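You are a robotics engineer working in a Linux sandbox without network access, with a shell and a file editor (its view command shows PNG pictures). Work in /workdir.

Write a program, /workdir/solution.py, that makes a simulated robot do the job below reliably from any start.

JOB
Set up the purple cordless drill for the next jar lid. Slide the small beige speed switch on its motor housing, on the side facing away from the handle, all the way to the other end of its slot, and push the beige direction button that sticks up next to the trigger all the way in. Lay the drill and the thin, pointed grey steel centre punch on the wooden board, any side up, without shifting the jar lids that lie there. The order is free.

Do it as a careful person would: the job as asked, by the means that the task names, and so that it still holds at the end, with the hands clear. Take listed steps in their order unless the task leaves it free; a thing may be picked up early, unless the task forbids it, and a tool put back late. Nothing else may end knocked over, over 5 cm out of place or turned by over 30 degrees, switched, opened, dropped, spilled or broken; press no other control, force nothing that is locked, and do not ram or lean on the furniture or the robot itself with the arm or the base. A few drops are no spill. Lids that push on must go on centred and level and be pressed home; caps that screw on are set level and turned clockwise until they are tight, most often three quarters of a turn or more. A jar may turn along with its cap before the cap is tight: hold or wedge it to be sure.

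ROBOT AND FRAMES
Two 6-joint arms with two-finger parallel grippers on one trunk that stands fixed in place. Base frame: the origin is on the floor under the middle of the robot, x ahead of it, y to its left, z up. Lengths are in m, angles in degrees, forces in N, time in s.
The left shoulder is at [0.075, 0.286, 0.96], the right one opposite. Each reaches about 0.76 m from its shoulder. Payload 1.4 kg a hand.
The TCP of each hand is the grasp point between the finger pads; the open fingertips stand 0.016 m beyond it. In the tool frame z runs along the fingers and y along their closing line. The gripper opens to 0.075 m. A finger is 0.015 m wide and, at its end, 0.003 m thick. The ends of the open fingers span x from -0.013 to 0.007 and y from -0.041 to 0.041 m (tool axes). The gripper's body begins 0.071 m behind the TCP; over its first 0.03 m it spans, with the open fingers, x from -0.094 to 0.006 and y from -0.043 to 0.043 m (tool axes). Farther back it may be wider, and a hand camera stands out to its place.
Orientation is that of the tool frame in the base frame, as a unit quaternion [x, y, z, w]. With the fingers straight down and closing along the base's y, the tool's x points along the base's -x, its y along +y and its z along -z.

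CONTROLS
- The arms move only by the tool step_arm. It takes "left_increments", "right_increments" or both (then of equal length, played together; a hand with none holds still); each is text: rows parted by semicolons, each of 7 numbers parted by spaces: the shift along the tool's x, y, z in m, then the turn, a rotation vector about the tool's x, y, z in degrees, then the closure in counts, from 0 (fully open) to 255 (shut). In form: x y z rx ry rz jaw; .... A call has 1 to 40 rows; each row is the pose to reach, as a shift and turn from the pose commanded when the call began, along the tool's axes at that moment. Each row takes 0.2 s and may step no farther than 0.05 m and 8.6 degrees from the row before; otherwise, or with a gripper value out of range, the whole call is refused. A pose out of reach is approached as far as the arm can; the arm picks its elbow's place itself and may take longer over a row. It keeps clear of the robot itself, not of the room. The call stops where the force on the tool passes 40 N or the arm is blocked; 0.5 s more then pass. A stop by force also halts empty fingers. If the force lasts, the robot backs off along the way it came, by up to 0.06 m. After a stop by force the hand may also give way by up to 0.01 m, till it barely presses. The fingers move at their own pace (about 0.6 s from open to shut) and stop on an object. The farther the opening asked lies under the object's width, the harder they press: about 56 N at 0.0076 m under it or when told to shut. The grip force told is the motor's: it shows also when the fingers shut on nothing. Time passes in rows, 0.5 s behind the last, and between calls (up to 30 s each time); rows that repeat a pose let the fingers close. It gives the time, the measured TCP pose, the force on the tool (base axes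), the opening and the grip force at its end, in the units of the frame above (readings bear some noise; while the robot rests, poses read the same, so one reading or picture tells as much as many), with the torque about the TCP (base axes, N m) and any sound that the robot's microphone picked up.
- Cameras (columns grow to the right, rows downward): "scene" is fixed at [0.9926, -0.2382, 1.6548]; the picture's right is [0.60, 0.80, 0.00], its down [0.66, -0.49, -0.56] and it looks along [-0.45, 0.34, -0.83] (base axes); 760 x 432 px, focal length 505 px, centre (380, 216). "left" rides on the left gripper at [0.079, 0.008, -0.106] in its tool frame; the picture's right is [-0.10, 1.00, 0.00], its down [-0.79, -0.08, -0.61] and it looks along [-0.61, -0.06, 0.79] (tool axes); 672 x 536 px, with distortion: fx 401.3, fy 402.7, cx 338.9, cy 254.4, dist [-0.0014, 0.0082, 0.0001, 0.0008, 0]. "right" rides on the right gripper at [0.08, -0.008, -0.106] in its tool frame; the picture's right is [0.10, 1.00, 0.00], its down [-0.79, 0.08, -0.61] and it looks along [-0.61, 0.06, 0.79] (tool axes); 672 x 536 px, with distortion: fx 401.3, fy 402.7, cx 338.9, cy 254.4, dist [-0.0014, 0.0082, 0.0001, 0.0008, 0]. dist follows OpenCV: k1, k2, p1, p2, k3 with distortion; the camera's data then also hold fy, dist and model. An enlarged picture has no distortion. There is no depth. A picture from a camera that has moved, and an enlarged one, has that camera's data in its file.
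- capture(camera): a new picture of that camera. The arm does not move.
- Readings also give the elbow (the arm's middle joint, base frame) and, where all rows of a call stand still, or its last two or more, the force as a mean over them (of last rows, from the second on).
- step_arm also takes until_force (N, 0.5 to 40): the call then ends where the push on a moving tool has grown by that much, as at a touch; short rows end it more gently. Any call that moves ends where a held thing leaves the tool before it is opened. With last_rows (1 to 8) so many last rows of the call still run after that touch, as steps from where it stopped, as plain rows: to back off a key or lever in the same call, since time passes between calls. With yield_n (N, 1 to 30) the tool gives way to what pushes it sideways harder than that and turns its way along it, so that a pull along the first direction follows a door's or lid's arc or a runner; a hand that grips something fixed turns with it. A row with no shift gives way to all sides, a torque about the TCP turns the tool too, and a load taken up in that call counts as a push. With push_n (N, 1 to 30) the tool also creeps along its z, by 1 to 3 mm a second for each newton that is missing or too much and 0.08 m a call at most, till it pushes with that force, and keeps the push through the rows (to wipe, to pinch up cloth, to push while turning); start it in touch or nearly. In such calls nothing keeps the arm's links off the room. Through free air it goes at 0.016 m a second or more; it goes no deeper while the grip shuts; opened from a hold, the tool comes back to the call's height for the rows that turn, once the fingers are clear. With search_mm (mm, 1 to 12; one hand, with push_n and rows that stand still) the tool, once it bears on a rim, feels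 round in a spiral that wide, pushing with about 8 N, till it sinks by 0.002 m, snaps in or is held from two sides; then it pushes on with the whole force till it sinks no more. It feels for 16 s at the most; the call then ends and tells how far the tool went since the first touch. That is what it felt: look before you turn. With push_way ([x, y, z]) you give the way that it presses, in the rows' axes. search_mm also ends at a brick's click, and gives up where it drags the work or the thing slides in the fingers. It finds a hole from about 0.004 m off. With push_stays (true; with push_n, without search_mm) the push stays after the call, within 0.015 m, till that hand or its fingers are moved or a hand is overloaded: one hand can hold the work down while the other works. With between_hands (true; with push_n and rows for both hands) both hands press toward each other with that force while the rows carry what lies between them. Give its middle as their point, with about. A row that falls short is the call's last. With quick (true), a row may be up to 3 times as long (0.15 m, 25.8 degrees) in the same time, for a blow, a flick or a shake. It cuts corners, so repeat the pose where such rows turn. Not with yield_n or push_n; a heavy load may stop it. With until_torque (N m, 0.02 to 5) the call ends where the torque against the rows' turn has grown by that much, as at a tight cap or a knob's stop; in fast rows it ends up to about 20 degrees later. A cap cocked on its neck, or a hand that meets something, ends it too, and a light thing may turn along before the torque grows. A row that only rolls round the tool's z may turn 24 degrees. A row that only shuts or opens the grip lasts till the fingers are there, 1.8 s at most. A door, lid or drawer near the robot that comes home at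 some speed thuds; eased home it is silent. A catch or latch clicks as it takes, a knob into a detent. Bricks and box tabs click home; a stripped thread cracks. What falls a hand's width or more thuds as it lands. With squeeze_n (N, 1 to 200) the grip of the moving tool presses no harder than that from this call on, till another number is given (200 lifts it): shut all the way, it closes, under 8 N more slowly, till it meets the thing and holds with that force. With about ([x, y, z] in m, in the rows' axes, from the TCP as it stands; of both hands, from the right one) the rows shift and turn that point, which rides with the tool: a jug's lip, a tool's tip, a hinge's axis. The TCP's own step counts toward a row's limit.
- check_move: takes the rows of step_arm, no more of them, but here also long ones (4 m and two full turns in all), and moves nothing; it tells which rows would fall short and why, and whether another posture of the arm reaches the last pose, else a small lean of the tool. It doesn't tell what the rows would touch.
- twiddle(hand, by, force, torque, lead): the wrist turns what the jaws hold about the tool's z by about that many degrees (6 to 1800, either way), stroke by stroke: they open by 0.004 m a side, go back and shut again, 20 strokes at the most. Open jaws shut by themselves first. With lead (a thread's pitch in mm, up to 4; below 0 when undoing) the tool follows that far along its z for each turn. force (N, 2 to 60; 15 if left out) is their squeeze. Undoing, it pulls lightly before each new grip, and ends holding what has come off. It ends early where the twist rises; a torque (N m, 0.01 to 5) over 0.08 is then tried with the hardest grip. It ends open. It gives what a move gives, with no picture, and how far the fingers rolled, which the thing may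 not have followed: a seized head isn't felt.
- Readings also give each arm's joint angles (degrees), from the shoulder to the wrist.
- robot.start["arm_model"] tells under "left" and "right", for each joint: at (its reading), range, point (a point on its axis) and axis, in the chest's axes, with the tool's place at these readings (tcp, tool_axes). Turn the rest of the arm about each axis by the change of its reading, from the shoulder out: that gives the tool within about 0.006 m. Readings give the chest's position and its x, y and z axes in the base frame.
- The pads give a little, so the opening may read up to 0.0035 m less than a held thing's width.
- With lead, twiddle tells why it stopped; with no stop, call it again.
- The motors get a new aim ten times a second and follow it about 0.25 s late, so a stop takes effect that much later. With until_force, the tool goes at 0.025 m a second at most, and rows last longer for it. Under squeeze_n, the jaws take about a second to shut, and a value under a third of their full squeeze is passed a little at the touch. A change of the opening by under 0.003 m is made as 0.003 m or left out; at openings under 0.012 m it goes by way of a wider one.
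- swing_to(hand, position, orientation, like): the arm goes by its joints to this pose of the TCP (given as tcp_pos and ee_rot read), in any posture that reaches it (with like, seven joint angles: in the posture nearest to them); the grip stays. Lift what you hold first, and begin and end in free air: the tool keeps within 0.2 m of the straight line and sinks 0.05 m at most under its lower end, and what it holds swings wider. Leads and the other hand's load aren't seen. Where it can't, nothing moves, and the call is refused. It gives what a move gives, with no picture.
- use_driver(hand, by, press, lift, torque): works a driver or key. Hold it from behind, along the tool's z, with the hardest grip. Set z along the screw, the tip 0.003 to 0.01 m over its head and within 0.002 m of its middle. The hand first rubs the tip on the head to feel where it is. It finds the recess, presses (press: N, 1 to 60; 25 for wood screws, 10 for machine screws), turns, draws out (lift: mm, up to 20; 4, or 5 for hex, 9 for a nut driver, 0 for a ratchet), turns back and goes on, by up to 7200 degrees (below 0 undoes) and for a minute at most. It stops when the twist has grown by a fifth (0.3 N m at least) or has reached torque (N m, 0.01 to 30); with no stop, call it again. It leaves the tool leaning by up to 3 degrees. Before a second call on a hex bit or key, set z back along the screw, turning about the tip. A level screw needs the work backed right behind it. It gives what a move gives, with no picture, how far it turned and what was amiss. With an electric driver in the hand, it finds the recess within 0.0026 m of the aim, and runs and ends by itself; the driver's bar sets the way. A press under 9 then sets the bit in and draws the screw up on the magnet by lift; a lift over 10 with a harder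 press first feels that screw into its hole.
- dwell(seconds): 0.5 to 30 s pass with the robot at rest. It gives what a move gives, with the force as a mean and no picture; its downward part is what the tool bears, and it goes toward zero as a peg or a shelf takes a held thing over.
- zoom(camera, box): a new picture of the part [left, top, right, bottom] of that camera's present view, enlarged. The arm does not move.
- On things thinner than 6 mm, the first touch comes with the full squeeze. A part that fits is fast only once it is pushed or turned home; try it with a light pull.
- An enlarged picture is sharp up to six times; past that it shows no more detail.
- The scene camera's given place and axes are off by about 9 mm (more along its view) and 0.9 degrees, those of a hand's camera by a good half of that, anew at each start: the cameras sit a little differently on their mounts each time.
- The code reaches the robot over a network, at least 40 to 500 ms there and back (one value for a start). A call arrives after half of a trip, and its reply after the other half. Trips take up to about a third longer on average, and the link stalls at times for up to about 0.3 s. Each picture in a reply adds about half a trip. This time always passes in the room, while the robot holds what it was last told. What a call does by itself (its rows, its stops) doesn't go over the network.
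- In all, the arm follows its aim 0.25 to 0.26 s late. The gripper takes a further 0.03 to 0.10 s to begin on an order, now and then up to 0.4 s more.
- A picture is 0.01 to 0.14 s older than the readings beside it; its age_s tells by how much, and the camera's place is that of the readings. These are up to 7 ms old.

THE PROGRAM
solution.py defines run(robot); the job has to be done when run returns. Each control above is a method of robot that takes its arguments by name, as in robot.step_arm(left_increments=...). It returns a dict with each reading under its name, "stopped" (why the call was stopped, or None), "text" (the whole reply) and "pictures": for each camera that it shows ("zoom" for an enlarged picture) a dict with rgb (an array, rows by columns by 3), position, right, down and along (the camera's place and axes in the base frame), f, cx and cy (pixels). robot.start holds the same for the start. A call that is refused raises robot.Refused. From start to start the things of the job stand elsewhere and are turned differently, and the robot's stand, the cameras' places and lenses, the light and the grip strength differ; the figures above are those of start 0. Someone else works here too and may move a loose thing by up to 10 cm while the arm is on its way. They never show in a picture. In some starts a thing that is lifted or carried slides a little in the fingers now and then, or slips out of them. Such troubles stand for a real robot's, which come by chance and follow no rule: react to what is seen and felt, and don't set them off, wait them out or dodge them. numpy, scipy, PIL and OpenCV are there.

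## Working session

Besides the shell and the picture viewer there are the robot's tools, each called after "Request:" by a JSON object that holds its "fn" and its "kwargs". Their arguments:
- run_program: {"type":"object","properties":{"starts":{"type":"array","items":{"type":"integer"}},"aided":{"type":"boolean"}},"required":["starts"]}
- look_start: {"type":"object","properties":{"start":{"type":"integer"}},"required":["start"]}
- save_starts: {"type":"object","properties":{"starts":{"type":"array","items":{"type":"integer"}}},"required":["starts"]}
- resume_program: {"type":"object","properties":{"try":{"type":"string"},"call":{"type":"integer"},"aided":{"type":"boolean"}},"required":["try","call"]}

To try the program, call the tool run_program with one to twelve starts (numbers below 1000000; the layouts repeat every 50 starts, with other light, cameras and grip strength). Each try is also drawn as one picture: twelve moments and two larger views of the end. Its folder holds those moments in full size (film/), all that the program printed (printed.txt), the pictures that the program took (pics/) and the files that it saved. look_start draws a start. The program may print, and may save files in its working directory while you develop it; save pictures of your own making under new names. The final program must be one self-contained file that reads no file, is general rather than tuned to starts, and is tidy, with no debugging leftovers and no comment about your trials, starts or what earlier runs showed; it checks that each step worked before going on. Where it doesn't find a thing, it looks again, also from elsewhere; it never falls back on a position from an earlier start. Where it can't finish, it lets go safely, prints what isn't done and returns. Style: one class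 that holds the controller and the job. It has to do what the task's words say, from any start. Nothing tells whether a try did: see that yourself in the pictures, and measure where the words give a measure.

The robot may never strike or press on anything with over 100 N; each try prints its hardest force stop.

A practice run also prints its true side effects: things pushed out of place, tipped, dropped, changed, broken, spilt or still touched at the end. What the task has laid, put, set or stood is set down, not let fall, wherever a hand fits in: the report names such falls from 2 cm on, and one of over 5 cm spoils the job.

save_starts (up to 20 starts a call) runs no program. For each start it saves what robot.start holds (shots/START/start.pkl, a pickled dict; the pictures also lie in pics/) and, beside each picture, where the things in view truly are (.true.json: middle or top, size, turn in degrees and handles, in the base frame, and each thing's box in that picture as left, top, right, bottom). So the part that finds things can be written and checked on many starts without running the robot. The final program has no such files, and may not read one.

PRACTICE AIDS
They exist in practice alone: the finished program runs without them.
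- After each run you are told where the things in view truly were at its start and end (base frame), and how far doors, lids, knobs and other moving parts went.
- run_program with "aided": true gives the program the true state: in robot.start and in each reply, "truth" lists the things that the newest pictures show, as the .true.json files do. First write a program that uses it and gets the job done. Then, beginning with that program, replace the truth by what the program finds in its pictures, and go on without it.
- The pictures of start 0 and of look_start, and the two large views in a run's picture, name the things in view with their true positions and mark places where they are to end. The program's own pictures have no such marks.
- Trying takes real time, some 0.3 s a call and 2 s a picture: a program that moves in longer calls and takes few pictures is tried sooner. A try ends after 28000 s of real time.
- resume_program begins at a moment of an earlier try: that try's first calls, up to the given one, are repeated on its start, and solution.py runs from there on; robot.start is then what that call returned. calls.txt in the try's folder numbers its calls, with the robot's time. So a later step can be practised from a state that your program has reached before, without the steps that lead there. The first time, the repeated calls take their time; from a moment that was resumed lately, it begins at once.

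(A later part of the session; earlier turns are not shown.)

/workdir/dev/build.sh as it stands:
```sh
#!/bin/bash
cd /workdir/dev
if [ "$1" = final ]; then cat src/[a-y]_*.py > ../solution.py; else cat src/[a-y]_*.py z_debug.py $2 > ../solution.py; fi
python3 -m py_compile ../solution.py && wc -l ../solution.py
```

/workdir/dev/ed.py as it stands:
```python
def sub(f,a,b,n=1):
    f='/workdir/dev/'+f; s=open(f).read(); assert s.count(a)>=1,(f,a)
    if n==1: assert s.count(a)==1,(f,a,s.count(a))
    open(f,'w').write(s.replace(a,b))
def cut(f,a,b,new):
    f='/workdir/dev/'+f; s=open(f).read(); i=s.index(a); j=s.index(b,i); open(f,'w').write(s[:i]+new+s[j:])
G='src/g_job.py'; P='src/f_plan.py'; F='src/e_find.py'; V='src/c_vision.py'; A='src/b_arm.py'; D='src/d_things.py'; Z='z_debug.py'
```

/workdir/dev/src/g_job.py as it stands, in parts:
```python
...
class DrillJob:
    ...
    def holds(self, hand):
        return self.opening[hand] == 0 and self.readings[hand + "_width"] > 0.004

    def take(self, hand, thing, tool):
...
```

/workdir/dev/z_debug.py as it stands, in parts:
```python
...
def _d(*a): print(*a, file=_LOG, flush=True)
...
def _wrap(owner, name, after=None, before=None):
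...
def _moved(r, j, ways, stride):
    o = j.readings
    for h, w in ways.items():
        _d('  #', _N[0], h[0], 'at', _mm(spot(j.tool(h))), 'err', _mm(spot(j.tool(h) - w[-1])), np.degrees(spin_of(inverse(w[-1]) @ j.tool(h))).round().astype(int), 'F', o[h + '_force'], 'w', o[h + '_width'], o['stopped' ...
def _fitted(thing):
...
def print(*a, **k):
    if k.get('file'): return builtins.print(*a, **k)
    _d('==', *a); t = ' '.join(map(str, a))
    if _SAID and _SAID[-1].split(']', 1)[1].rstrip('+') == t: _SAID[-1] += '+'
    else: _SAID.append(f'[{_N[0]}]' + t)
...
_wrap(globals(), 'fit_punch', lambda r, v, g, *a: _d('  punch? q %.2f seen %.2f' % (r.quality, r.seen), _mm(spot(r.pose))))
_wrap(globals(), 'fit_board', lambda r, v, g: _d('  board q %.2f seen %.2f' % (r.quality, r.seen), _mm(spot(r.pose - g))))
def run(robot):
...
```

Request:
{"fn": "run_program", "kwargs": {"starts": [90,91,87,88,89], "aided": true}}

```text
start 90: the program ran to its end; ended at 438 s after 224 calls; force stops 0; side effects: none; picture: runs/029_start90/film.png
truly, at the start (base frame, m): drill speed switch middle [0.598, -0.284, 0.793], slid to 0.0 (shut 0.0, open 0.009); drill direction switch middle [0.647, -0.247, 0.797], slid to 0.004 (shut -0.004, open 0.004); cordless drill middle [0.672, -0.231, 0.793], turned 135.0 degrees; backing board top [0.579, 0.207, 0.793], turned -66.0 degrees; centre punch middle [0.381, -0.036, 0.765], turned 34.0 degrees; pine backing board middle [0.6, 0.162, 0.776], turned -66.0 degrees; drill chuck middle [0.56, -0.205, 0.793], turned to -0.0 degrees (shut 0.0, open 360.0); drill trigger middle [0.648, -0.222, 0.793], slid to -0.0 (shut 0.0, open 0.007); chalk marker middle [0.354, 0.327, 0.768], turned -41.0 degrees;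 screw band middle [0.59, 0.085, 0.801], turned -5.0 degrees; drilled jar lid middle [0.59, 0.085, 0.796], turned -5.0 degrees; tall chalkboard sticker middle [0.269, 0.354, 0.761], turned -49.0 degrees; marker cap middle [0.387, 0.366, 0.768], turned -41.0 degrees; sticker card middle [0.297, 0.417, 0.76], turned -49.0 degrees
truly, at the end (base frame, m): cordless drill middle [0.584, 0.28, 0.827], turned -59.0 degrees; backing board top [0.579, 0.207, 0.793], turned -66.0 degrees; centre punch middle [0.574, 0.17, 0.798], turned 44.0 degrees; pine backing board middle [0.6, 0.162, 0.776], turned -66.0 degrees
truly, parts that move: drill speed switch slides from 0 (shut) to 9 (open) mm: 0 at the start, 0 to 9 on the way, 9 at the end; drill direction switch slides from -4 (shut) to 4 (open) mm: 4 at the start, -4 to 4 on the way, -4 at the end; drill chuck turns from 0 (shut) to 360 (open) degrees: -0 at the start, -0.3 to -0 on the way, -0.3 at the end; drill trigger slides from 0 (shut) to 7 (open) mm: -0 at the start, -0 to -0 on the way, -0 at the end; clippers handle turns from 0 (shut) to 20 (open) degrees: 20 at the start, 20 to 20 on the way, 20 at the end; binder cover turns from 0 (shut) to 100 (open) degrees: -0 at the start, -0 to -0 on the way, -0 at the end; binder spine turns from 0 (shut) to 88 (open) degrees: -0 at the start, -0 to -0 on the way, -0 at the end; binder rings turns from 0 (shut) to 35 (open) degrees: -0 at the start, -0 to -0 on the way, -0 at the end
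[0]FAULT drop21.5  [9]punch l0 c8 [47]drill r180 c6 [76]drill r-102 c8 [100]press [129]slide [170]drill l78 c8 [178]drop [181]Trouble: the drill slipped out of the fingers. [190]drill l78 c9 [224]The job is done. cpu 67

start 91: the program ran to its end; ended at 694 s after 282 calls; force stops 0; side effects: board was pushed out of place; picture: runs/029_start91/film.png
truly, at the start (base frame, m): cordless drill middle [0.672, -0.231, 0.793], turned 135.0 degrees; backing board top [0.637, 0.109, 0.793], turned -143.0 degrees; centre punch middle [0.294, 0.109, 0.765], turned -93.0 degrees; pine backing board middle [0.597, 0.079, 0.776], turned -143.0 degrees; screw band middle [0.521, 0.072, 0.801], turned -82.0 degrees; drilled jar lid middle [0.521, 0.072, 0.796], turned -82.0 degrees; screw band middle [0.509, -0.065, 0.801], turned -68.0 degrees; chalk marker middle [0.354, 0.327, 0.768], turned -41.0 degrees; pilot-holed jar lid middle [0.509, -0.065, 0.796], turned -68.0 degrees; tall chalkboard sticker middle [0.269, 0.354, 0.761], turned -49.0 degrees; marker cap middle [0.387, 0.366, 0.768], turned -41.0 degrees; sticker card middle [0.297, 0.417, 0.76], turned -49.0 degrees; drill chuck middle [0.56, -0.205, 0.793], turned to -0.0 degrees (shut 0.0, open 360.0)
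truly, at the end (base frame, m): cordless drill middle [0.7, 0.207, 0.827], turned -102.0 degrees; backing board top [0.665, 0.149, 0.793], turned -151.0 degrees; centre punch middle [0.614, 0.072, 0.798], turned -143.0 degrees; pine backing board middle [0.622, 0.124, 0.776], turned -151.0 degrees; sticker card middle [0.297, 0.417, 0.76], turned -49.0 degrees
truly, parts that move: drill chuck turns from 0 (shut) to 360 (open) degrees: -0 at the start, -3.6 to -0 on the way, -3.6 at the end; drill trigger slides from 0 (shut) to 7 (open) mm: -0 at the start, -0 to -0 on the way, -0 at the end; drill speed switch slides from 0 (shut) to 9 (open) mm: 0 at the start, 0 to 9 on the way, 9 at the end; drill direction switch slides from -4 (shut) to 4 (open) mm: 4 at the start, -4 to 4 on the way, -4 at the end; binder cover turns from 0 (shut) to 100 (open) degrees: -0 at the start, -0 to -0 on the way, -0 at the end; clippers handle turns from 0 (shut) to 20 (open) degrees: 20 at the start, 20 to 20 on the way, 20 at the end
[0]FAULT weak21.0  [9]punch r0 c10 [50]drill r180 c7 [75]drill r-102 c13 [98]press [124]slide [172]drill l78 c13 [181]weak [183]Trouble: the drill slipped out of the fingers. [192]drill l78 c51 [201]Trouble: the left hand stays 19 mm off its aim. [209]drill l78 c19 [219]Trouble: the left hand stays 16 mm off its aim. [227]drill l0 c10 [258]drill l78 c13 [282]The job is done. cpu 141

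start 87: the program ran to its end; ended at 359 s after 205 calls; force stops 0; side effects: none; picture: runs/029_start87/film.png
truly, at the start (base frame, m): drill speed switch middle [0.563, -0.249, 0.793], slid to 0.0 (shut 0.0, open 0.009); cordless drill middle [0.637, -0.195, 0.793], turned 135.0 degrees; backing board top [0.539, 0.295, 0.793], turned -52.0 degrees; centre punch middle [0.33, 0.215, 0.765], turned -40.0 degrees; pine backing board middle [0.571, 0.256, 0.776], turned -52.0 degrees; chalk marker middle [0.318, 0.363, 0.768], turned -41.0 degrees; screw band middle [0.579, 0.18, 0.801], turned 9.0 degrees; drilled jar lid middle [0.579, 0.18, 0.796], turned 9.0 degrees; drill chuck middle [0.525, -0.169, 0.793], turned to -0.0 degrees (shut 0.0, open 360.0); tall chalkboard sticker middle [0.234, 0.39, 0.761], turned -49.0 degrees; marker cap middle [0.352, 0.401, 0.768], turned -41.0 degrees; oval chalkboard sticker middle [0.186, 0.426, 0.761], turned -49.0 degrees
truly, at the end (base frame, m): cordless drill middle [0.516, 0.354, 0.826], turned -42.0 degrees; backing board top [0.539, 0.295, 0.793], turned -52.0 degrees; centre punch middle [0.54, 0.244, 0.798], turned 58.0 degrees; pine backing board middle [0.571, 0.256, 0.776], turned -52.0 degrees; binder cover middle [0.105, 0.644, 0.792], turned to -0.0 degrees (shut 0.0, open 100.0); punched card page middle [0.11, 0.641, 0.764], turned -39.0 degrees; ring binder middle [0.106, 0.643, 0.774], turned -39.0 degrees; oval chalkboard sticker middle [0.222, 0.457, 0.761], turned -49.0 degrees; oval chalkboard sticker middle [0.186, 0.426, 0.761], turned -49.0 degrees; sticker card middle [0.262, 0.453, 0.76], turned -49.0 degrees; square chalkboard sticker middle [0.289,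 0.516, 0.761], turned -49.0 degrees; long chalkboard sticker middle [0.276, 0.464, 0.761], turned -49.0 degrees; tall chalkboard sticker middle [0.234, 0.39, 0.761], turned -49.0 degrees; oval chalkboard sticker middle [0.327, 0.47, 0.761], turned -49.0 degrees; chalk marker middle [0.379, 0.605, 0.768], turned -122.0 degrees; chalk marker middle [0.318, 0.363, 0.768], turned -41.0 degrees
truly, parts that move: drill speed switch slides from 0 (shut) to 9 (open) mm: 0 at the start, 0 to 9 on the way, 9 at the end; drill chuck turns from 0 (shut) to 360 (open) degrees: -0 at the start, -0.2 to -0 on the way, -0.2 at the end; binder cover turns from 0 (shut) to 100 (open) degrees: -0 at the start, -0 to -0 on the way, -0 at the end; binder rings turns from 0 (shut) to 35 (open) degrees: -0 at the start, -0 to -0 on the way, -0 at the end; drill direction switch slides from -4 (shut) to 4 (open) mm: 4 at the start, -4 to 4 on the way, -4 at the end; drill trigger slides from 0 (shut) to 7 (open) mm: -0 at the start, -0 to -0 on the way, -0 at the end; clippers handle turns from 0 (shut) to 20 (open) degrees: 20 at the start, 20 to 20 on the way, 20 at the end
[0]FAULT dropP1.5  [9]punch l180 c7 [26]drop [29]Trouble: the punch slipped out of the fingers. [44]punch l180 c7 [80]drill r-102 c9 [108]press [134]slide [177]drill l78 c7 [205]The job is done. cpu 58

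start 88: the program ran to its end; ended at 439 s after 239 calls; force stops 0; side effects: none; picture: runs/029_start88/film.png
truly, at the start (base frame, m): drill speed switch middle [0.598, -0.284, 0.793], slid to 0.0 (shut 0.0, open 0.009); drill direction switch middle [0.647, -0.247, 0.797], slid to 0.004 (shut -0.004, open 0.004); cordless drill middle [0.672, -0.231, 0.793], turned 135.0 degrees; backing board top [0.692, 0.17, 0.793], turned -149.0 degrees; centre punch middle [0.393, 0.009, 0.765], turned 111.0 degrees; pine backing board middle [0.65, 0.143, 0.776], turned -149.0 degrees; drill chuck middle [0.56, -0.205, 0.793], turned to -0.0 degrees (shut 0.0, open 360.0); screw band middle [0.548, 0.009, 0.801], turned -74.0 degrees; pilot-holed jar lid middle [0.548, 0.009, 0.796], turned -74.0 degrees; chalk marker middle [0.354, 0.327, 0.768], turned -41.0 degrees; drill trigger middle [0.648, -0.222, 0.793], slid to -0.0 (shut 0.0, open 0.007); tall chalkboard sticker middle [0.269, 0.354, 0.761], turned -49.0 degrees; screw band middle [0.573, 0.144, 0.801], turned -88.0 degrees; drilled jar lid middle [0.573, 0.144, 0.796], turned -88.0 degrees; marker cap middle [0.387, 0.366, 0.768], turned -41.0 degrees; oval chalkboard sticker middle [0.221, 0.39, 0.761], turned -49.0 degrees
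truly, at the end (base frame, m): drill speed switch middle [0.8, 0.246, 0.826], slid to 0.009 (shut 0.0, open 0.009); drill direction switch middle [0.739, 0.247, 0.822], slid to -0.004 (shut -0.004, open 0.004); cordless drill middle [0.71, 0.253, 0.826], turned -92.0 degrees; backing board top [0.692, 0.17, 0.793], turned -149.0 degrees; centre punch middle [0.677, 0.141, 0.798], turned 140.0 degrees; pine backing board middle [0.65, 0.143, 0.776], turned -149.0 degrees; binder cover middle [0.141, 0.609, 0.792], turned to -0.0 degrees (shut 0.0, open 100.0); punched card page middle [0.145, 0.605, 0.764], turned -39.0 degrees; ring binder middle [0.141, 0.608, 0.774], turned -39.0 degrees; oval chalkboard sticker middle [0.257, 0.422, 0.761], turned -49.0 degrees; oval chalkboard sticker middle [0.221, 0.39, 0.761], turned -49.0 degrees; square chalkboard sticker middle [0.324, 0.48, 0.761], turned -49.0 degrees; sticker card middle [0.297, 0.417, 0.76], turned -49.0 degrees; long chalkboard sticker middle [0.312, 0.429, 0.761], turned -49.0 degrees; tall chalkboard sticker middle [0.269, 0.354, 0.761], turned -49.0 degrees; oval chalkboard sticker middle [0.362, 0.435, 0.761], turned -49.0 degrees
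truly, parts that move: drill speed switch slides from 0 (shut) to 9 (open) mm: 0 at the start, 0 to 9 on the way, 9 at the end; drill direction switch slides from -4 (shut) to 4 (open) mm: 4 at the start, -4 to 4 on the way, -4 at the end; drill chuck turns from 0 (shut) to 360 (open) degrees: -0 at the start, -0.4 to -0 on the way, -0.4 at the end; drill trigger slides from 0 (shut) to 7 (open) mm: -0 at the start, -0 to -0 on the way, -0 at the end; binder cover turns from 0 (shut) to 100 (open) degrees: -0 at the start, -0 to -0 on the way, -0 at the end; binder spine turns from 0 (shut) to 88 (open) degrees: -0 at the start, -0 to -0 on the way, -0 at the end
[0]FAULT movedB  [11]punch l0 c10 [33]Trouble: the board has been moved. [58]punch l180 c13 [95]drill r180 c6 [122]drill r-102 c11 [146]press [170]slide [214]drill l78 c13 [239]The job is done. cpu 84

start 89: the program ran to its end; ended at 431 s after 212 calls; force stops 0; side effects: none; picture: runs/029_start89/film.png
truly, at the start (base frame, m): cordless drill middle [0.707, -0.195, 0.793], turned 135.0 degrees; backing board top [0.576, 0.248, 0.793], turned -52.0 degrees; centre punch middle [0.398, 0.043, 0.765], turned -121.0 degrees; pine backing board middle [0.607, 0.209, 0.776], turned -52.0 degrees; chalk marker middle [0.389, 0.363, 0.768], turned -41.0 degrees; tall chalkboard sticker middle [0.304, 0.39, 0.761], turned -49.0 degrees; screw band middle [0.614, 0.133, 0.801], turned 9.0 degrees; drilled jar lid middle [0.614, 0.133, 0.796], turned 9.0 degrees; marker cap middle [0.422, 0.401, 0.768], turned -41.0 degrees; sticker card middle [0.332, 0.453, 0.76], turned -49.0 degrees
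truly, at the end (base frame, m): drill speed switch middle [0.618, 0.366, 0.826], slid to 0.009 (shut 0.0, open 0.009); cordless drill middle [0.551, 0.306, 0.826], turned -45.0 degrees; backing board top [0.576, 0.248, 0.793], turned -52.0 degrees; centre punch middle [0.577, 0.205, 0.798], turned -129.0 degrees; pine backing board middle [0.607, 0.209, 0.776], turned -52.0 degrees; chalk marker middle [0.389, 0.363, 0.768], turned -41.0 degrees
truly, parts that move: drill chuck turns from 0 (shut) to 360 (open) degrees: -0 at the start, -10.3 to -0 on the way, -10.3 at the end; drill trigger slides from 0 (shut) to 7 (open) mm: -0 at the start, -0 to -0 on the way, -0 at the end; drill speed switch slides from 0 (shut) to 9 (open) mm: 0 at the start, 0 to 9 on the way, 9 at the end; drill direction switch slides from -4 (shut) to 4 (open) mm: 4 at the start, -4 to 4 on the way, -4 at the end; clippers handle turns from 0 (shut) to 20 (open) degrees: 20 at the start, 20 to 20 on the way, 20 at the end; binder cover turns from 0 (shut) to 100 (open) degrees: -0 at the start, -0 to -0 on the way, -0 at the end
[0]FAULT weak11.0  [9]punch l180 c8 [40]drill r180 c7 [68]drill r-102 c9 [78]weak [80]Trouble: the drill slipped out of the fingers. [89]drill r-102 c11 [115]press [141]slide [186]drill l78 c7 [212]The job is done. cpu 65
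```

```bash
cd /workdir/runs; grep -h -A4 "WEAK" 029_start91/detail.txt 029_start89/detail.txt | cut -c1-620 | head -30; echo; awk '/== weak/{f=1} f' 029_start91/detail.txt | grep -v WEAK | cut -c1-175 | sed -n 1,75p
```

```text
WEAK 1 stopped= stopped in row 3 (left hand): the held thing left the tool; the commanded pose is now the measured one | t: 433.2 / left_tcp_pos: [0.3673, -0.0192, 1.0377] / left_ee_rot: [0.485, 0.688, -0.269, 0.469] / left_force: [2.1, -1.1, 0.3] / left_moment: [0.09, 0.05, -0.07] / left_width: 0.0213 / left_grip_force: 0.1 / left_joint angles: [39.0, -3.5, 0.0, 117.1, 3.4, 66.5, -16.8] / left_elbow: [0.0632, 0.2972, 1.2241] / right_tcp_pos: [0.1432, -0.5237, 1.0275] / right_ee_rot: [0.57, 0.822, 0.006, -0.002] / right_force: [-0.1, -0.4, 0.4] / right_moment: [0.01, 0.02, 0.01] / right_width: 0.0749 / right_grip
  # 182 l at [ 367  -19 1038] err [-280 -188   -7] [ 39 -12  31] F [2.1, -1.1, 0.3] w 0.0213 stopped in row 3 (left hand): the held thing left the tool; the commanded pose is now the measured one  
  bear 1.1 0
WEAK 200 stopped= None | t: 437.9 / left_tcp_pos: [0.3344, -0.0217, 0.8379] / left_ee_rot: [0.538, 0.747, -0.213, 0.327] / left_force: [-2.7, 6.7, 13.8] / left_moment: [-0.21, 0.34, -0.03] / left_width: 0.0 / left_grip_force: 36.7 / left_joint angles: [44.9, 18.4, 0.0, 128.1, -9.9, 73.0, -19.8] / left_elbow: [0.1331, 0.2269, 1.21] / right_tcp_pos: [0.1432, -0.5237, 1.0275] / right_ee_rot: [0.57, 0.822, 0.006, -0.002] / right_force: [-0.2, 0.1, 0.5] / right_moment: [0.02, -0.01, -0.01] / right_width: 0.0749 / right_grip_force: 0.0 / right_joint angles: [-69.8, 3.7, 0.0, 90.0, 86.9, 89.6, -0.3] / right_elbow: [0.07
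  # 183 l at [334 -22 838] err [ 16 -19  36] [-1 -7  1] F [-2.7, 6.7, 13.8] w 0.0   
== Trouble: the drill slipped out of the fingers.
  withdraw
  # 184 l at [310  39 911] err [ 0 -2 -1] [0 0 0] F [1.2, -1.6, -1.4] w 0.0   
--
WEAK 1 stopped= stopped in row 4 (right hand): the held thing left the tool; the commanded pose is now the measured one | t: 160.3 / left_tcp_pos: [0.1417, 0.526, 1.0277] / left_ee_rot: [-0.571, 0.821, 0.001, -0.006] / left_force: [0.7, -0.6, -0.1] / left_moment: [0.04, 0.02, 0.0] / left_width: 0.0749 / left_grip_force: 0.0 / left_joint angles: [-69.8, 3.9, 0.0, 89.8, 86.8, 90.5, -0.1] / left_elbow: [0.0731, 0.3359, 1.223] / right_tcp_pos: [0.5785, -0.0816, 0.9373] / right_ee_rot: [-0.427, 0.861, 0.101, 0.257] / right_force: [-7.1, -3.0, -2.4] / right_moment: [0.02, -0.1, -0.03] / right_width: 0.0218 / right_grip
  # 79 r at [579 -82 937] err [ 190 -188    4] [23 -7 44] F [-7.1, -3.0, -2.4] w 0.0218 stopped in row 4 (right hand): the held thing left the tool; the commanded pose is now the measured one  
  bear 1.2000000000000002 0
WEAK 200 stopped= None | t: 164.2 / left_tcp_pos: [0.1416, 0.5261, 1.0277] / left_ee_rot: [-0.571, 0.821, 0.001, -0.006] / left_force: [0.5, 0.6, -0.9] / left_moment: [0.0, -0.01, 0.04] / left_width: 0.0749 / left_grip_force: 0.0 / left_joint angles: [-69.8, 3.9, 0.0, 89.8, 86.8, 90.5, -0.1] / left_elbow: [0.0731, 0.3359, 1.223] / right_tcp_pos: [0.6466, -0.1586, 0.805] / right_ee_rot: [-0.273, 0.924, 0.07, 0.26] / right_force: [1.1, 1.1, 3.4] / right_moment: [-0.01, 0.1, 0.01] / right_width: 0.0 / right_grip_force: 38.6 / right_joint angles: [12.1, 70.4, 0.0, 36.6, 43.3, 79.9, -18.3] / right_elbow: [0.3231, -0.2
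  # 80 r at [ 647 -159  805] err [ 8  8 17] [ 1 -3 -1] F [1.1, 1.1, 3.4] w 0.0   
== Trouble: the drill slipped out of the fingers.
  withdraw
  # 81 r at [ 600 -183  882] err [ 0  4 -7] [0 1 0] F [12.6, 1.2, 1.0] w 0.0   

== weak
  bear 1.0 2
  !! stopped in row 3 (left hand): the held thing left the tool; the commanded pose is now the measured one
  # 182 l at [ 367  -19 1038] err [-280 -188   -7] [ 39 -12  31] F [2.1, -1.1, 0.3] w 0.0213 stopped in row 3 (left hand): the held thing left the tool; the commanded pose is 
  bear 1.1 0
  # 183 l at [334 -22 838] err [ 16 -19  36] [-1 -7  1] F [-2.7, 6.7, 13.8] w 0.0   
== Trouble: the drill slipped out of the fingers.
  withdraw
  # 184 l at [310  39 911] err [ 0 -2 -1] [0 0 0] F [1.2, -1.6, -1.4] w 0.0   
  # 185 swing r [0 0 0] 
  travel
  # 186 swing l [0 0 0] 
  travel
  # 187 l at [ -41  517 1031] err [ 0 -1  1] [0 0 1] F [3.6, -5.1, -3.0] w 0.0   
  # 189 capture scene D=([333, 14, 793], -163.0, 90) P=([600, 27, 798], -135.0, 30) B=([600, 80, 776], -143.0, 0) sw=0.009
  board q 0.82 seen 1.00 [ 4 -9 -5]
  punch? q 0.85 seen 1.00 [586  14 798]
  # 191 swing r [0 0 0] 
  travel
  # 192 swing l [0 0 0] 
  travel
SURVEY [('B', [597, 78, 793], 37), ('drill', [332, 13, 793], -163), ('punch', [586, 14, 798], 45)] lids 2
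== drill l78 c51
   s0 t35>35 up138 to [625 174 826] -83
  travel
  # 193 l at [332  98 877] err [5 0 3] [-1  0  0] F [0.6, 0.6, 3.4] w 0.0749   
  # 194 l at [325  99 872] err [-2  1 -2] [0 0 0] F [3.6, 0.4, 0.4] w 0.0749   
  # 195 capture left D=([333, 14, 793], -163.0, 90) P=([600, 27, 798], -135.0, 30) B=([600, 80, 776], -143.0, 0) sw=0.009 tr=-0.0 L1=([522, 73, 796], -82.0, 180) L2=([510, -64
  fit drill q 0.56 seen 0.70 moved [  0 -17  12] [-3.  -2.6 -0.7] at [332  -4 805]
  # 196 l at [328  52 838] err [ 1 -1  3] [ 0 -1  1] F [-1.4, 2.5, 2.3] w 0.0749   
  # 197 capture left D=([333, 14, 793], -163.0, 90) P=([600, 27, 798], -135.0, 30) B=([600, 80, 776], -143.0, 0) sw=0.009 tr=-0.0 L1=([522, 73, 796], -82.0, 180) L2=([510, -64
  fit drill q 0.56 seen 0.56 moved [-1  0  3] [0.  0.1 0. ] at [328   0 802]
  # 198 l at [338  26 816] err [ 8 -2 15] [-2 -2  0] F [-4.5, 7.2, 11.7] w 0.0749   
  # 199 l at [342  19 815] err [12 -9 14] [-3 -2  2] F [-4.9, 7.7, 16.3] w 0.0749   
  # 200 l at [341  19 814] err [ 12 -10  13] [-2 -2  2] F [-5.7, 7.0, 17.7] w 0.0749   
  # 201 l at [340  19 813] err [11 -9 12] [-2 -2  2] F [-4.3, 7.0, 24.0] w 0.0749   
== Trouble: the left hand stays 19 mm off its aim.
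  withdraw
  # 202 l at [290  97 843] err [-42  18 -49] [ 8  6 -4] F [3.0, -6.1, -1.5] w 0.0749   
  # 203 swing r [0 0 0] 
  travel
  # 204 swing l [ 1 -2  0] 
  travel
  # 205 l at [ -41  519 1026] err [ 0  1 -4] [0 1 1] F [0.3, 0.8, -0.9] w 0.0749   
  # 206 capture scene D=([318, 28, 793], -159.0, 90) P=([599, 28, 798], -136.0, 30) B=([600, 81, 776], -144.0, 0) sw=0.009
  board q 0.90 seen 1.00 [ 4 -8 -5]
  punch? q 0.85 seen 1.00 [585  15 798]
  # 208 swing r [0 0 0] 
  travel
  # 209 swing l [0 0 0] 
  travel
SURVEY [('B', [597, 79, 793], 36), ('drill', [317, 27, 793], -159), ('punch', [585, 15, 798], 45)] lids 2
== drill l78 c19
   s0 t42>42 up138 to [666 155 826] -108
  travel
  # 210 l at [305 124 864] err [-1  3 -2] [ 0  0 -1] F [3.9, 1.8, 0.9] w 0.0749   
  # 211 l at [303 122 864] err [-2  1 -2] [0 0 0] F [2.4, 1.0, -4.2] w 0.0749   
  # 212 capture left D=([318, 28, 793], -159.0, 90) P=([599, 28, 798], -136.0, 30) B=([600, 81, 776], -144.0, 0) sw=0.009 tr=-0.0 L1=([522, 74, 796], -83.0, 180) L2=([510, -63
  fit drill q 0.52 seen 0.75 moved [  1 -15  13] [-2.9 -2.7 -1.2] at [319  12 806]
  # 213 l at [316  70 839] err [ 5 -3  7] [ 0 -1  1] F [-0.2, 2.5, 2.6] w 0.0749   
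  # 214 l at [312  73 831] err [ 1 -1  0] [0 0 0] F [0.8, 0.6, 2.6] w 0.0749   
  # 215 capture left D=([318, 28, 793], -159.0, 90) P=([599, 28, 798], -136.0, 30) B=([600, 81, 776], -144.0, 0) sw=0.009 tr=-0.0 L1=([522, 74, 796], -83.0, 180) L2=([510, -63
  fit drill q 0.51 seen 0.57 moved [-1 -5  2] [-0.5  0.1 -0.6] at [315  11 802]
  # 216 l at [321  39 812] err [ 7  0 13] [-2 -1  0] F [-7.4, 10.6, 12.7] w 0.0745   
  # 217 l at [324  32 807] err [ 9 -7  8] [-1 -2  1] F [-1.8, 3.1, 5.2] w 0.0749   
  # 218 l at [305  41 787] err [ -9   2 -13] [2 1 0] F [2.9, 0.2, 2.7] w 0.0749   
  # 219 l at [305  43 788] err [-10   4 -12] [ 2  2 -1] F [4.4, -2.2, -2.5] w 0.0749   
== Trouble: the left hand stays 16 mm off its aim.
  withdraw
  # 220 l at [294 112 861] err [-5  4 -2] [ 0  1 -1] F [-0.5, -3.1, -3.7] w 0.0749   
  # 221 swing r [0 0 0] 
  travel
  # 222 swing l [0 0 0] 
  travel
  # 223 l at [ -41  518 1029] err [ 0  1 -1] [0 0 0] F [1.1, 0.8, -0.3] w 0.0749   
```

```bash
cd /workdir/runs; grep -E "capture|^==" 029_start91/detail.txt | sed -E 's/ (L1|L2|sw|bt|tr)=.*//' | cut -c1-140 | awk '!(/capture (left|right)/) || NR>38' | tail -50; ls 029_start91/*.png
```

```text
== FAULT weak21.0 
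  # 5 capture scene D=([672, -231, 793], 135.0, 90) P=([294, 109, 765], -93.0, 0) B=([597, 79, 776], -143.0, 0)
  # 6 capture scene D=([672, -231, 793], 135.0, 90) P=([294, 109, 765], -93.0, 0) B=([597, 79, 776], -143.0, 0)
== punch r0 c10
  # 34 capture scene D=([672, -231, 793], 135.0, 90) P=([597, 26, 858], -134.0, 2) B=([597, 79, 776], -143.0, 0)
  # 47 capture scene D=([672, -231, 793], 135.0, 90) P=([598, 27, 798], -134.0, 30) B=([597, 79, 776], -143.0, 0)
== drill r180 c7
  # 72 capture scene D=([583, -231, 793], 136.0, 90) P=([598, 27, 798], -134.0, 30) B=([597, 79, 776], -143.0, 0)
== drill r-102 c13
  # 84 capture scene D=([324, -19, 845], -149.0, 77) P=([598, 27, 798], -134.0, 30) B=([597, 79, 776], -143.0, 0)
  # 95 capture scene D=([330, -13, 793], -148.0, 90) P=([598, 27, 798], -134.0, 30) B=([598, 79, 776], -143.0, 0)
== press
  # 121 capture scene D=([330, -13, 793], -148.0, 90) P=([598, 27, 798], -134.0, 30) B=([598, 79, 776], -143.0, 0)
== slide
  # 169 capture scene D=([331, -13, 793], -148.0, 90) P=([598, 27, 798], -134.0, 30) B=([598, 79, 776], -143.0, 0)
== drill l78 c13
  # 177 capture left D=([331, -13, 793], -148.0, 90) P=([598, 27, 798], -134.0, 30) B=([598, 79, 776], -143.0, 0)
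== weak
== Trouble: the drill slipped out of the fingers.
  # 189 capture scene D=([333, 14, 793], -163.0, 90) P=([600, 27, 798], -135.0, 30) B=([600, 80, 776], -143.0, 0)
== drill l78 c51
  # 195 capture left D=([333, 14, 793], -163.0, 90) P=([600, 27, 798], -135.0, 30) B=([600, 80, 776], -143.0, 0)
  # 197 capture left D=([333, 14, 793], -163.0, 90) P=([600, 27, 798], -135.0, 30) B=([600, 80, 776], -143.0, 0)
== Trouble: the left hand stays 19 mm off its aim.
  # 206 capture scene D=([318, 28, 793], -159.0, 90) P=([599, 28, 798], -136.0, 30) B=([600, 81, 776], -144.0, 0)
== drill l78 c19
  # 212 capture left D=([318, 28, 793], -159.0, 90) P=([599, 28, 798], -136.0, 30) B=([600, 81, 776], -144.0, 0)
  # 215 capture left D=([318, 28, 793], -159.0, 90) P=([599, 28, 798], -136.0, 30) B=([600, 81, 776], -144.0, 0)
== Trouble: the left hand stays 16 mm off its aim.
  # 224 capture scene D=([318, 28, 793], -159.0, 90) P=([622, 20, 798], -131.0, 30) B=([618, 72, 776], -139.0, 0)
== drill l0 c10
  # 231 capture left D=([318, 28, 793], -159.0, 90) P=([622, 20, 798], -131.0, 30) B=([618, 72, 776], -139.0, 0)
  # 234 capture left D=([318, 28, 793], -159.0, 90) P=([622, 20, 798], -131.0, 30) B=([618, 72, 776], -139.0, 0)
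  # 254 capture scene D=([300, 99, 794], -133.0, 92) P=([614, 72, 798], -143.0, 30) B=([622, 124, 776], -151.0, 0)
== drill l78 c13
  # 261 capture left D=([300, 99, 794], -133.0, 92) P=([614, 72, 798], -143.0, 30) B=([622, 124, 776], -151.0, 0)
  # 263 capture left D=([300, 99, 794], -133.0, 92) P=([614, 72, 798], -143.0, 30) B=([622, 124, 776], -151.0, 0)
  # 268 capture scene D=([699, 200, 894], -103.0, 81) P=([614, 72, 798], -143.0, 30) B=([622, 124, 776], -151.0, 0)
  # 279 capture scene D=([700, 207, 827], -102.0, 90) P=([614, 72, 798], -143.0, 30) B=([622, 124, 776], -151.0, 0)
== The job is done.
029_start91/film.png
029_start91/map009.png
029_start91/map050.png
029_start91/map075.png
029_start91/map098.png
029_start91/map124.png
029_start91/map172.png
029_start91/map192.png
029_start91/map209.png
029_start91/map227.png
029_start91/map258.png
029_start91/map282.png
```

View /workdir/runs/029_start91/film.png

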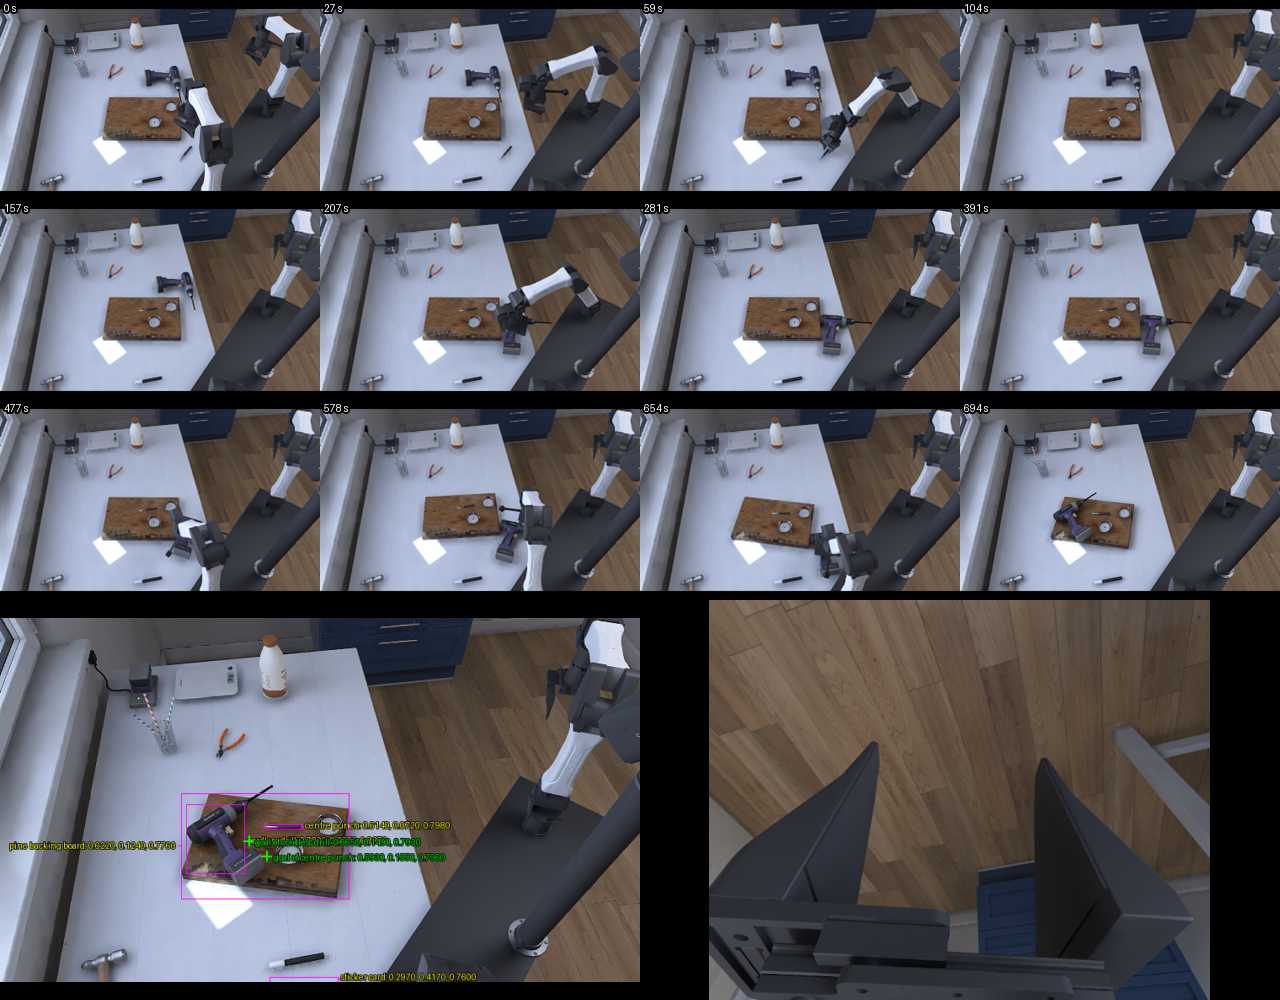

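```bash
cd /workdir/dev; python3 - <<'E'
from ed import *
sub(G,'''        return self.opening[hand] == 0 and self.readings[hand + "_width"] > 0.004
''','''        return self.readings[hand + "_width"] > 0.004 and self.readings[hand + "_grip_force"] > 5
''')
sub(Z,"""'w', o[h + '_width'],""","""'w', o[h + '_width'], o[h + '_grip_force'],""")
sub(Z,"""_wrap(globals(), 'fit_board',""","""_wrap(globals(), 'board_has_moved', lambda r, *a: _d('  board moved', r))
_wrap(globals(), 'fit_board',""")
E
./build.sh
python3 -c "
import random; random.seed(8)
L=[2,5,9,10,12,14,15,16,17,20,22,24]
print([50*random.randrange(20,19000)+l for l in L])"
```

```text
1819 ../solution.py
[372402, 607855, 616009, 207960, 317412, 72714, 140565, 225216, 406417, 830620, 344072, 657524]
```

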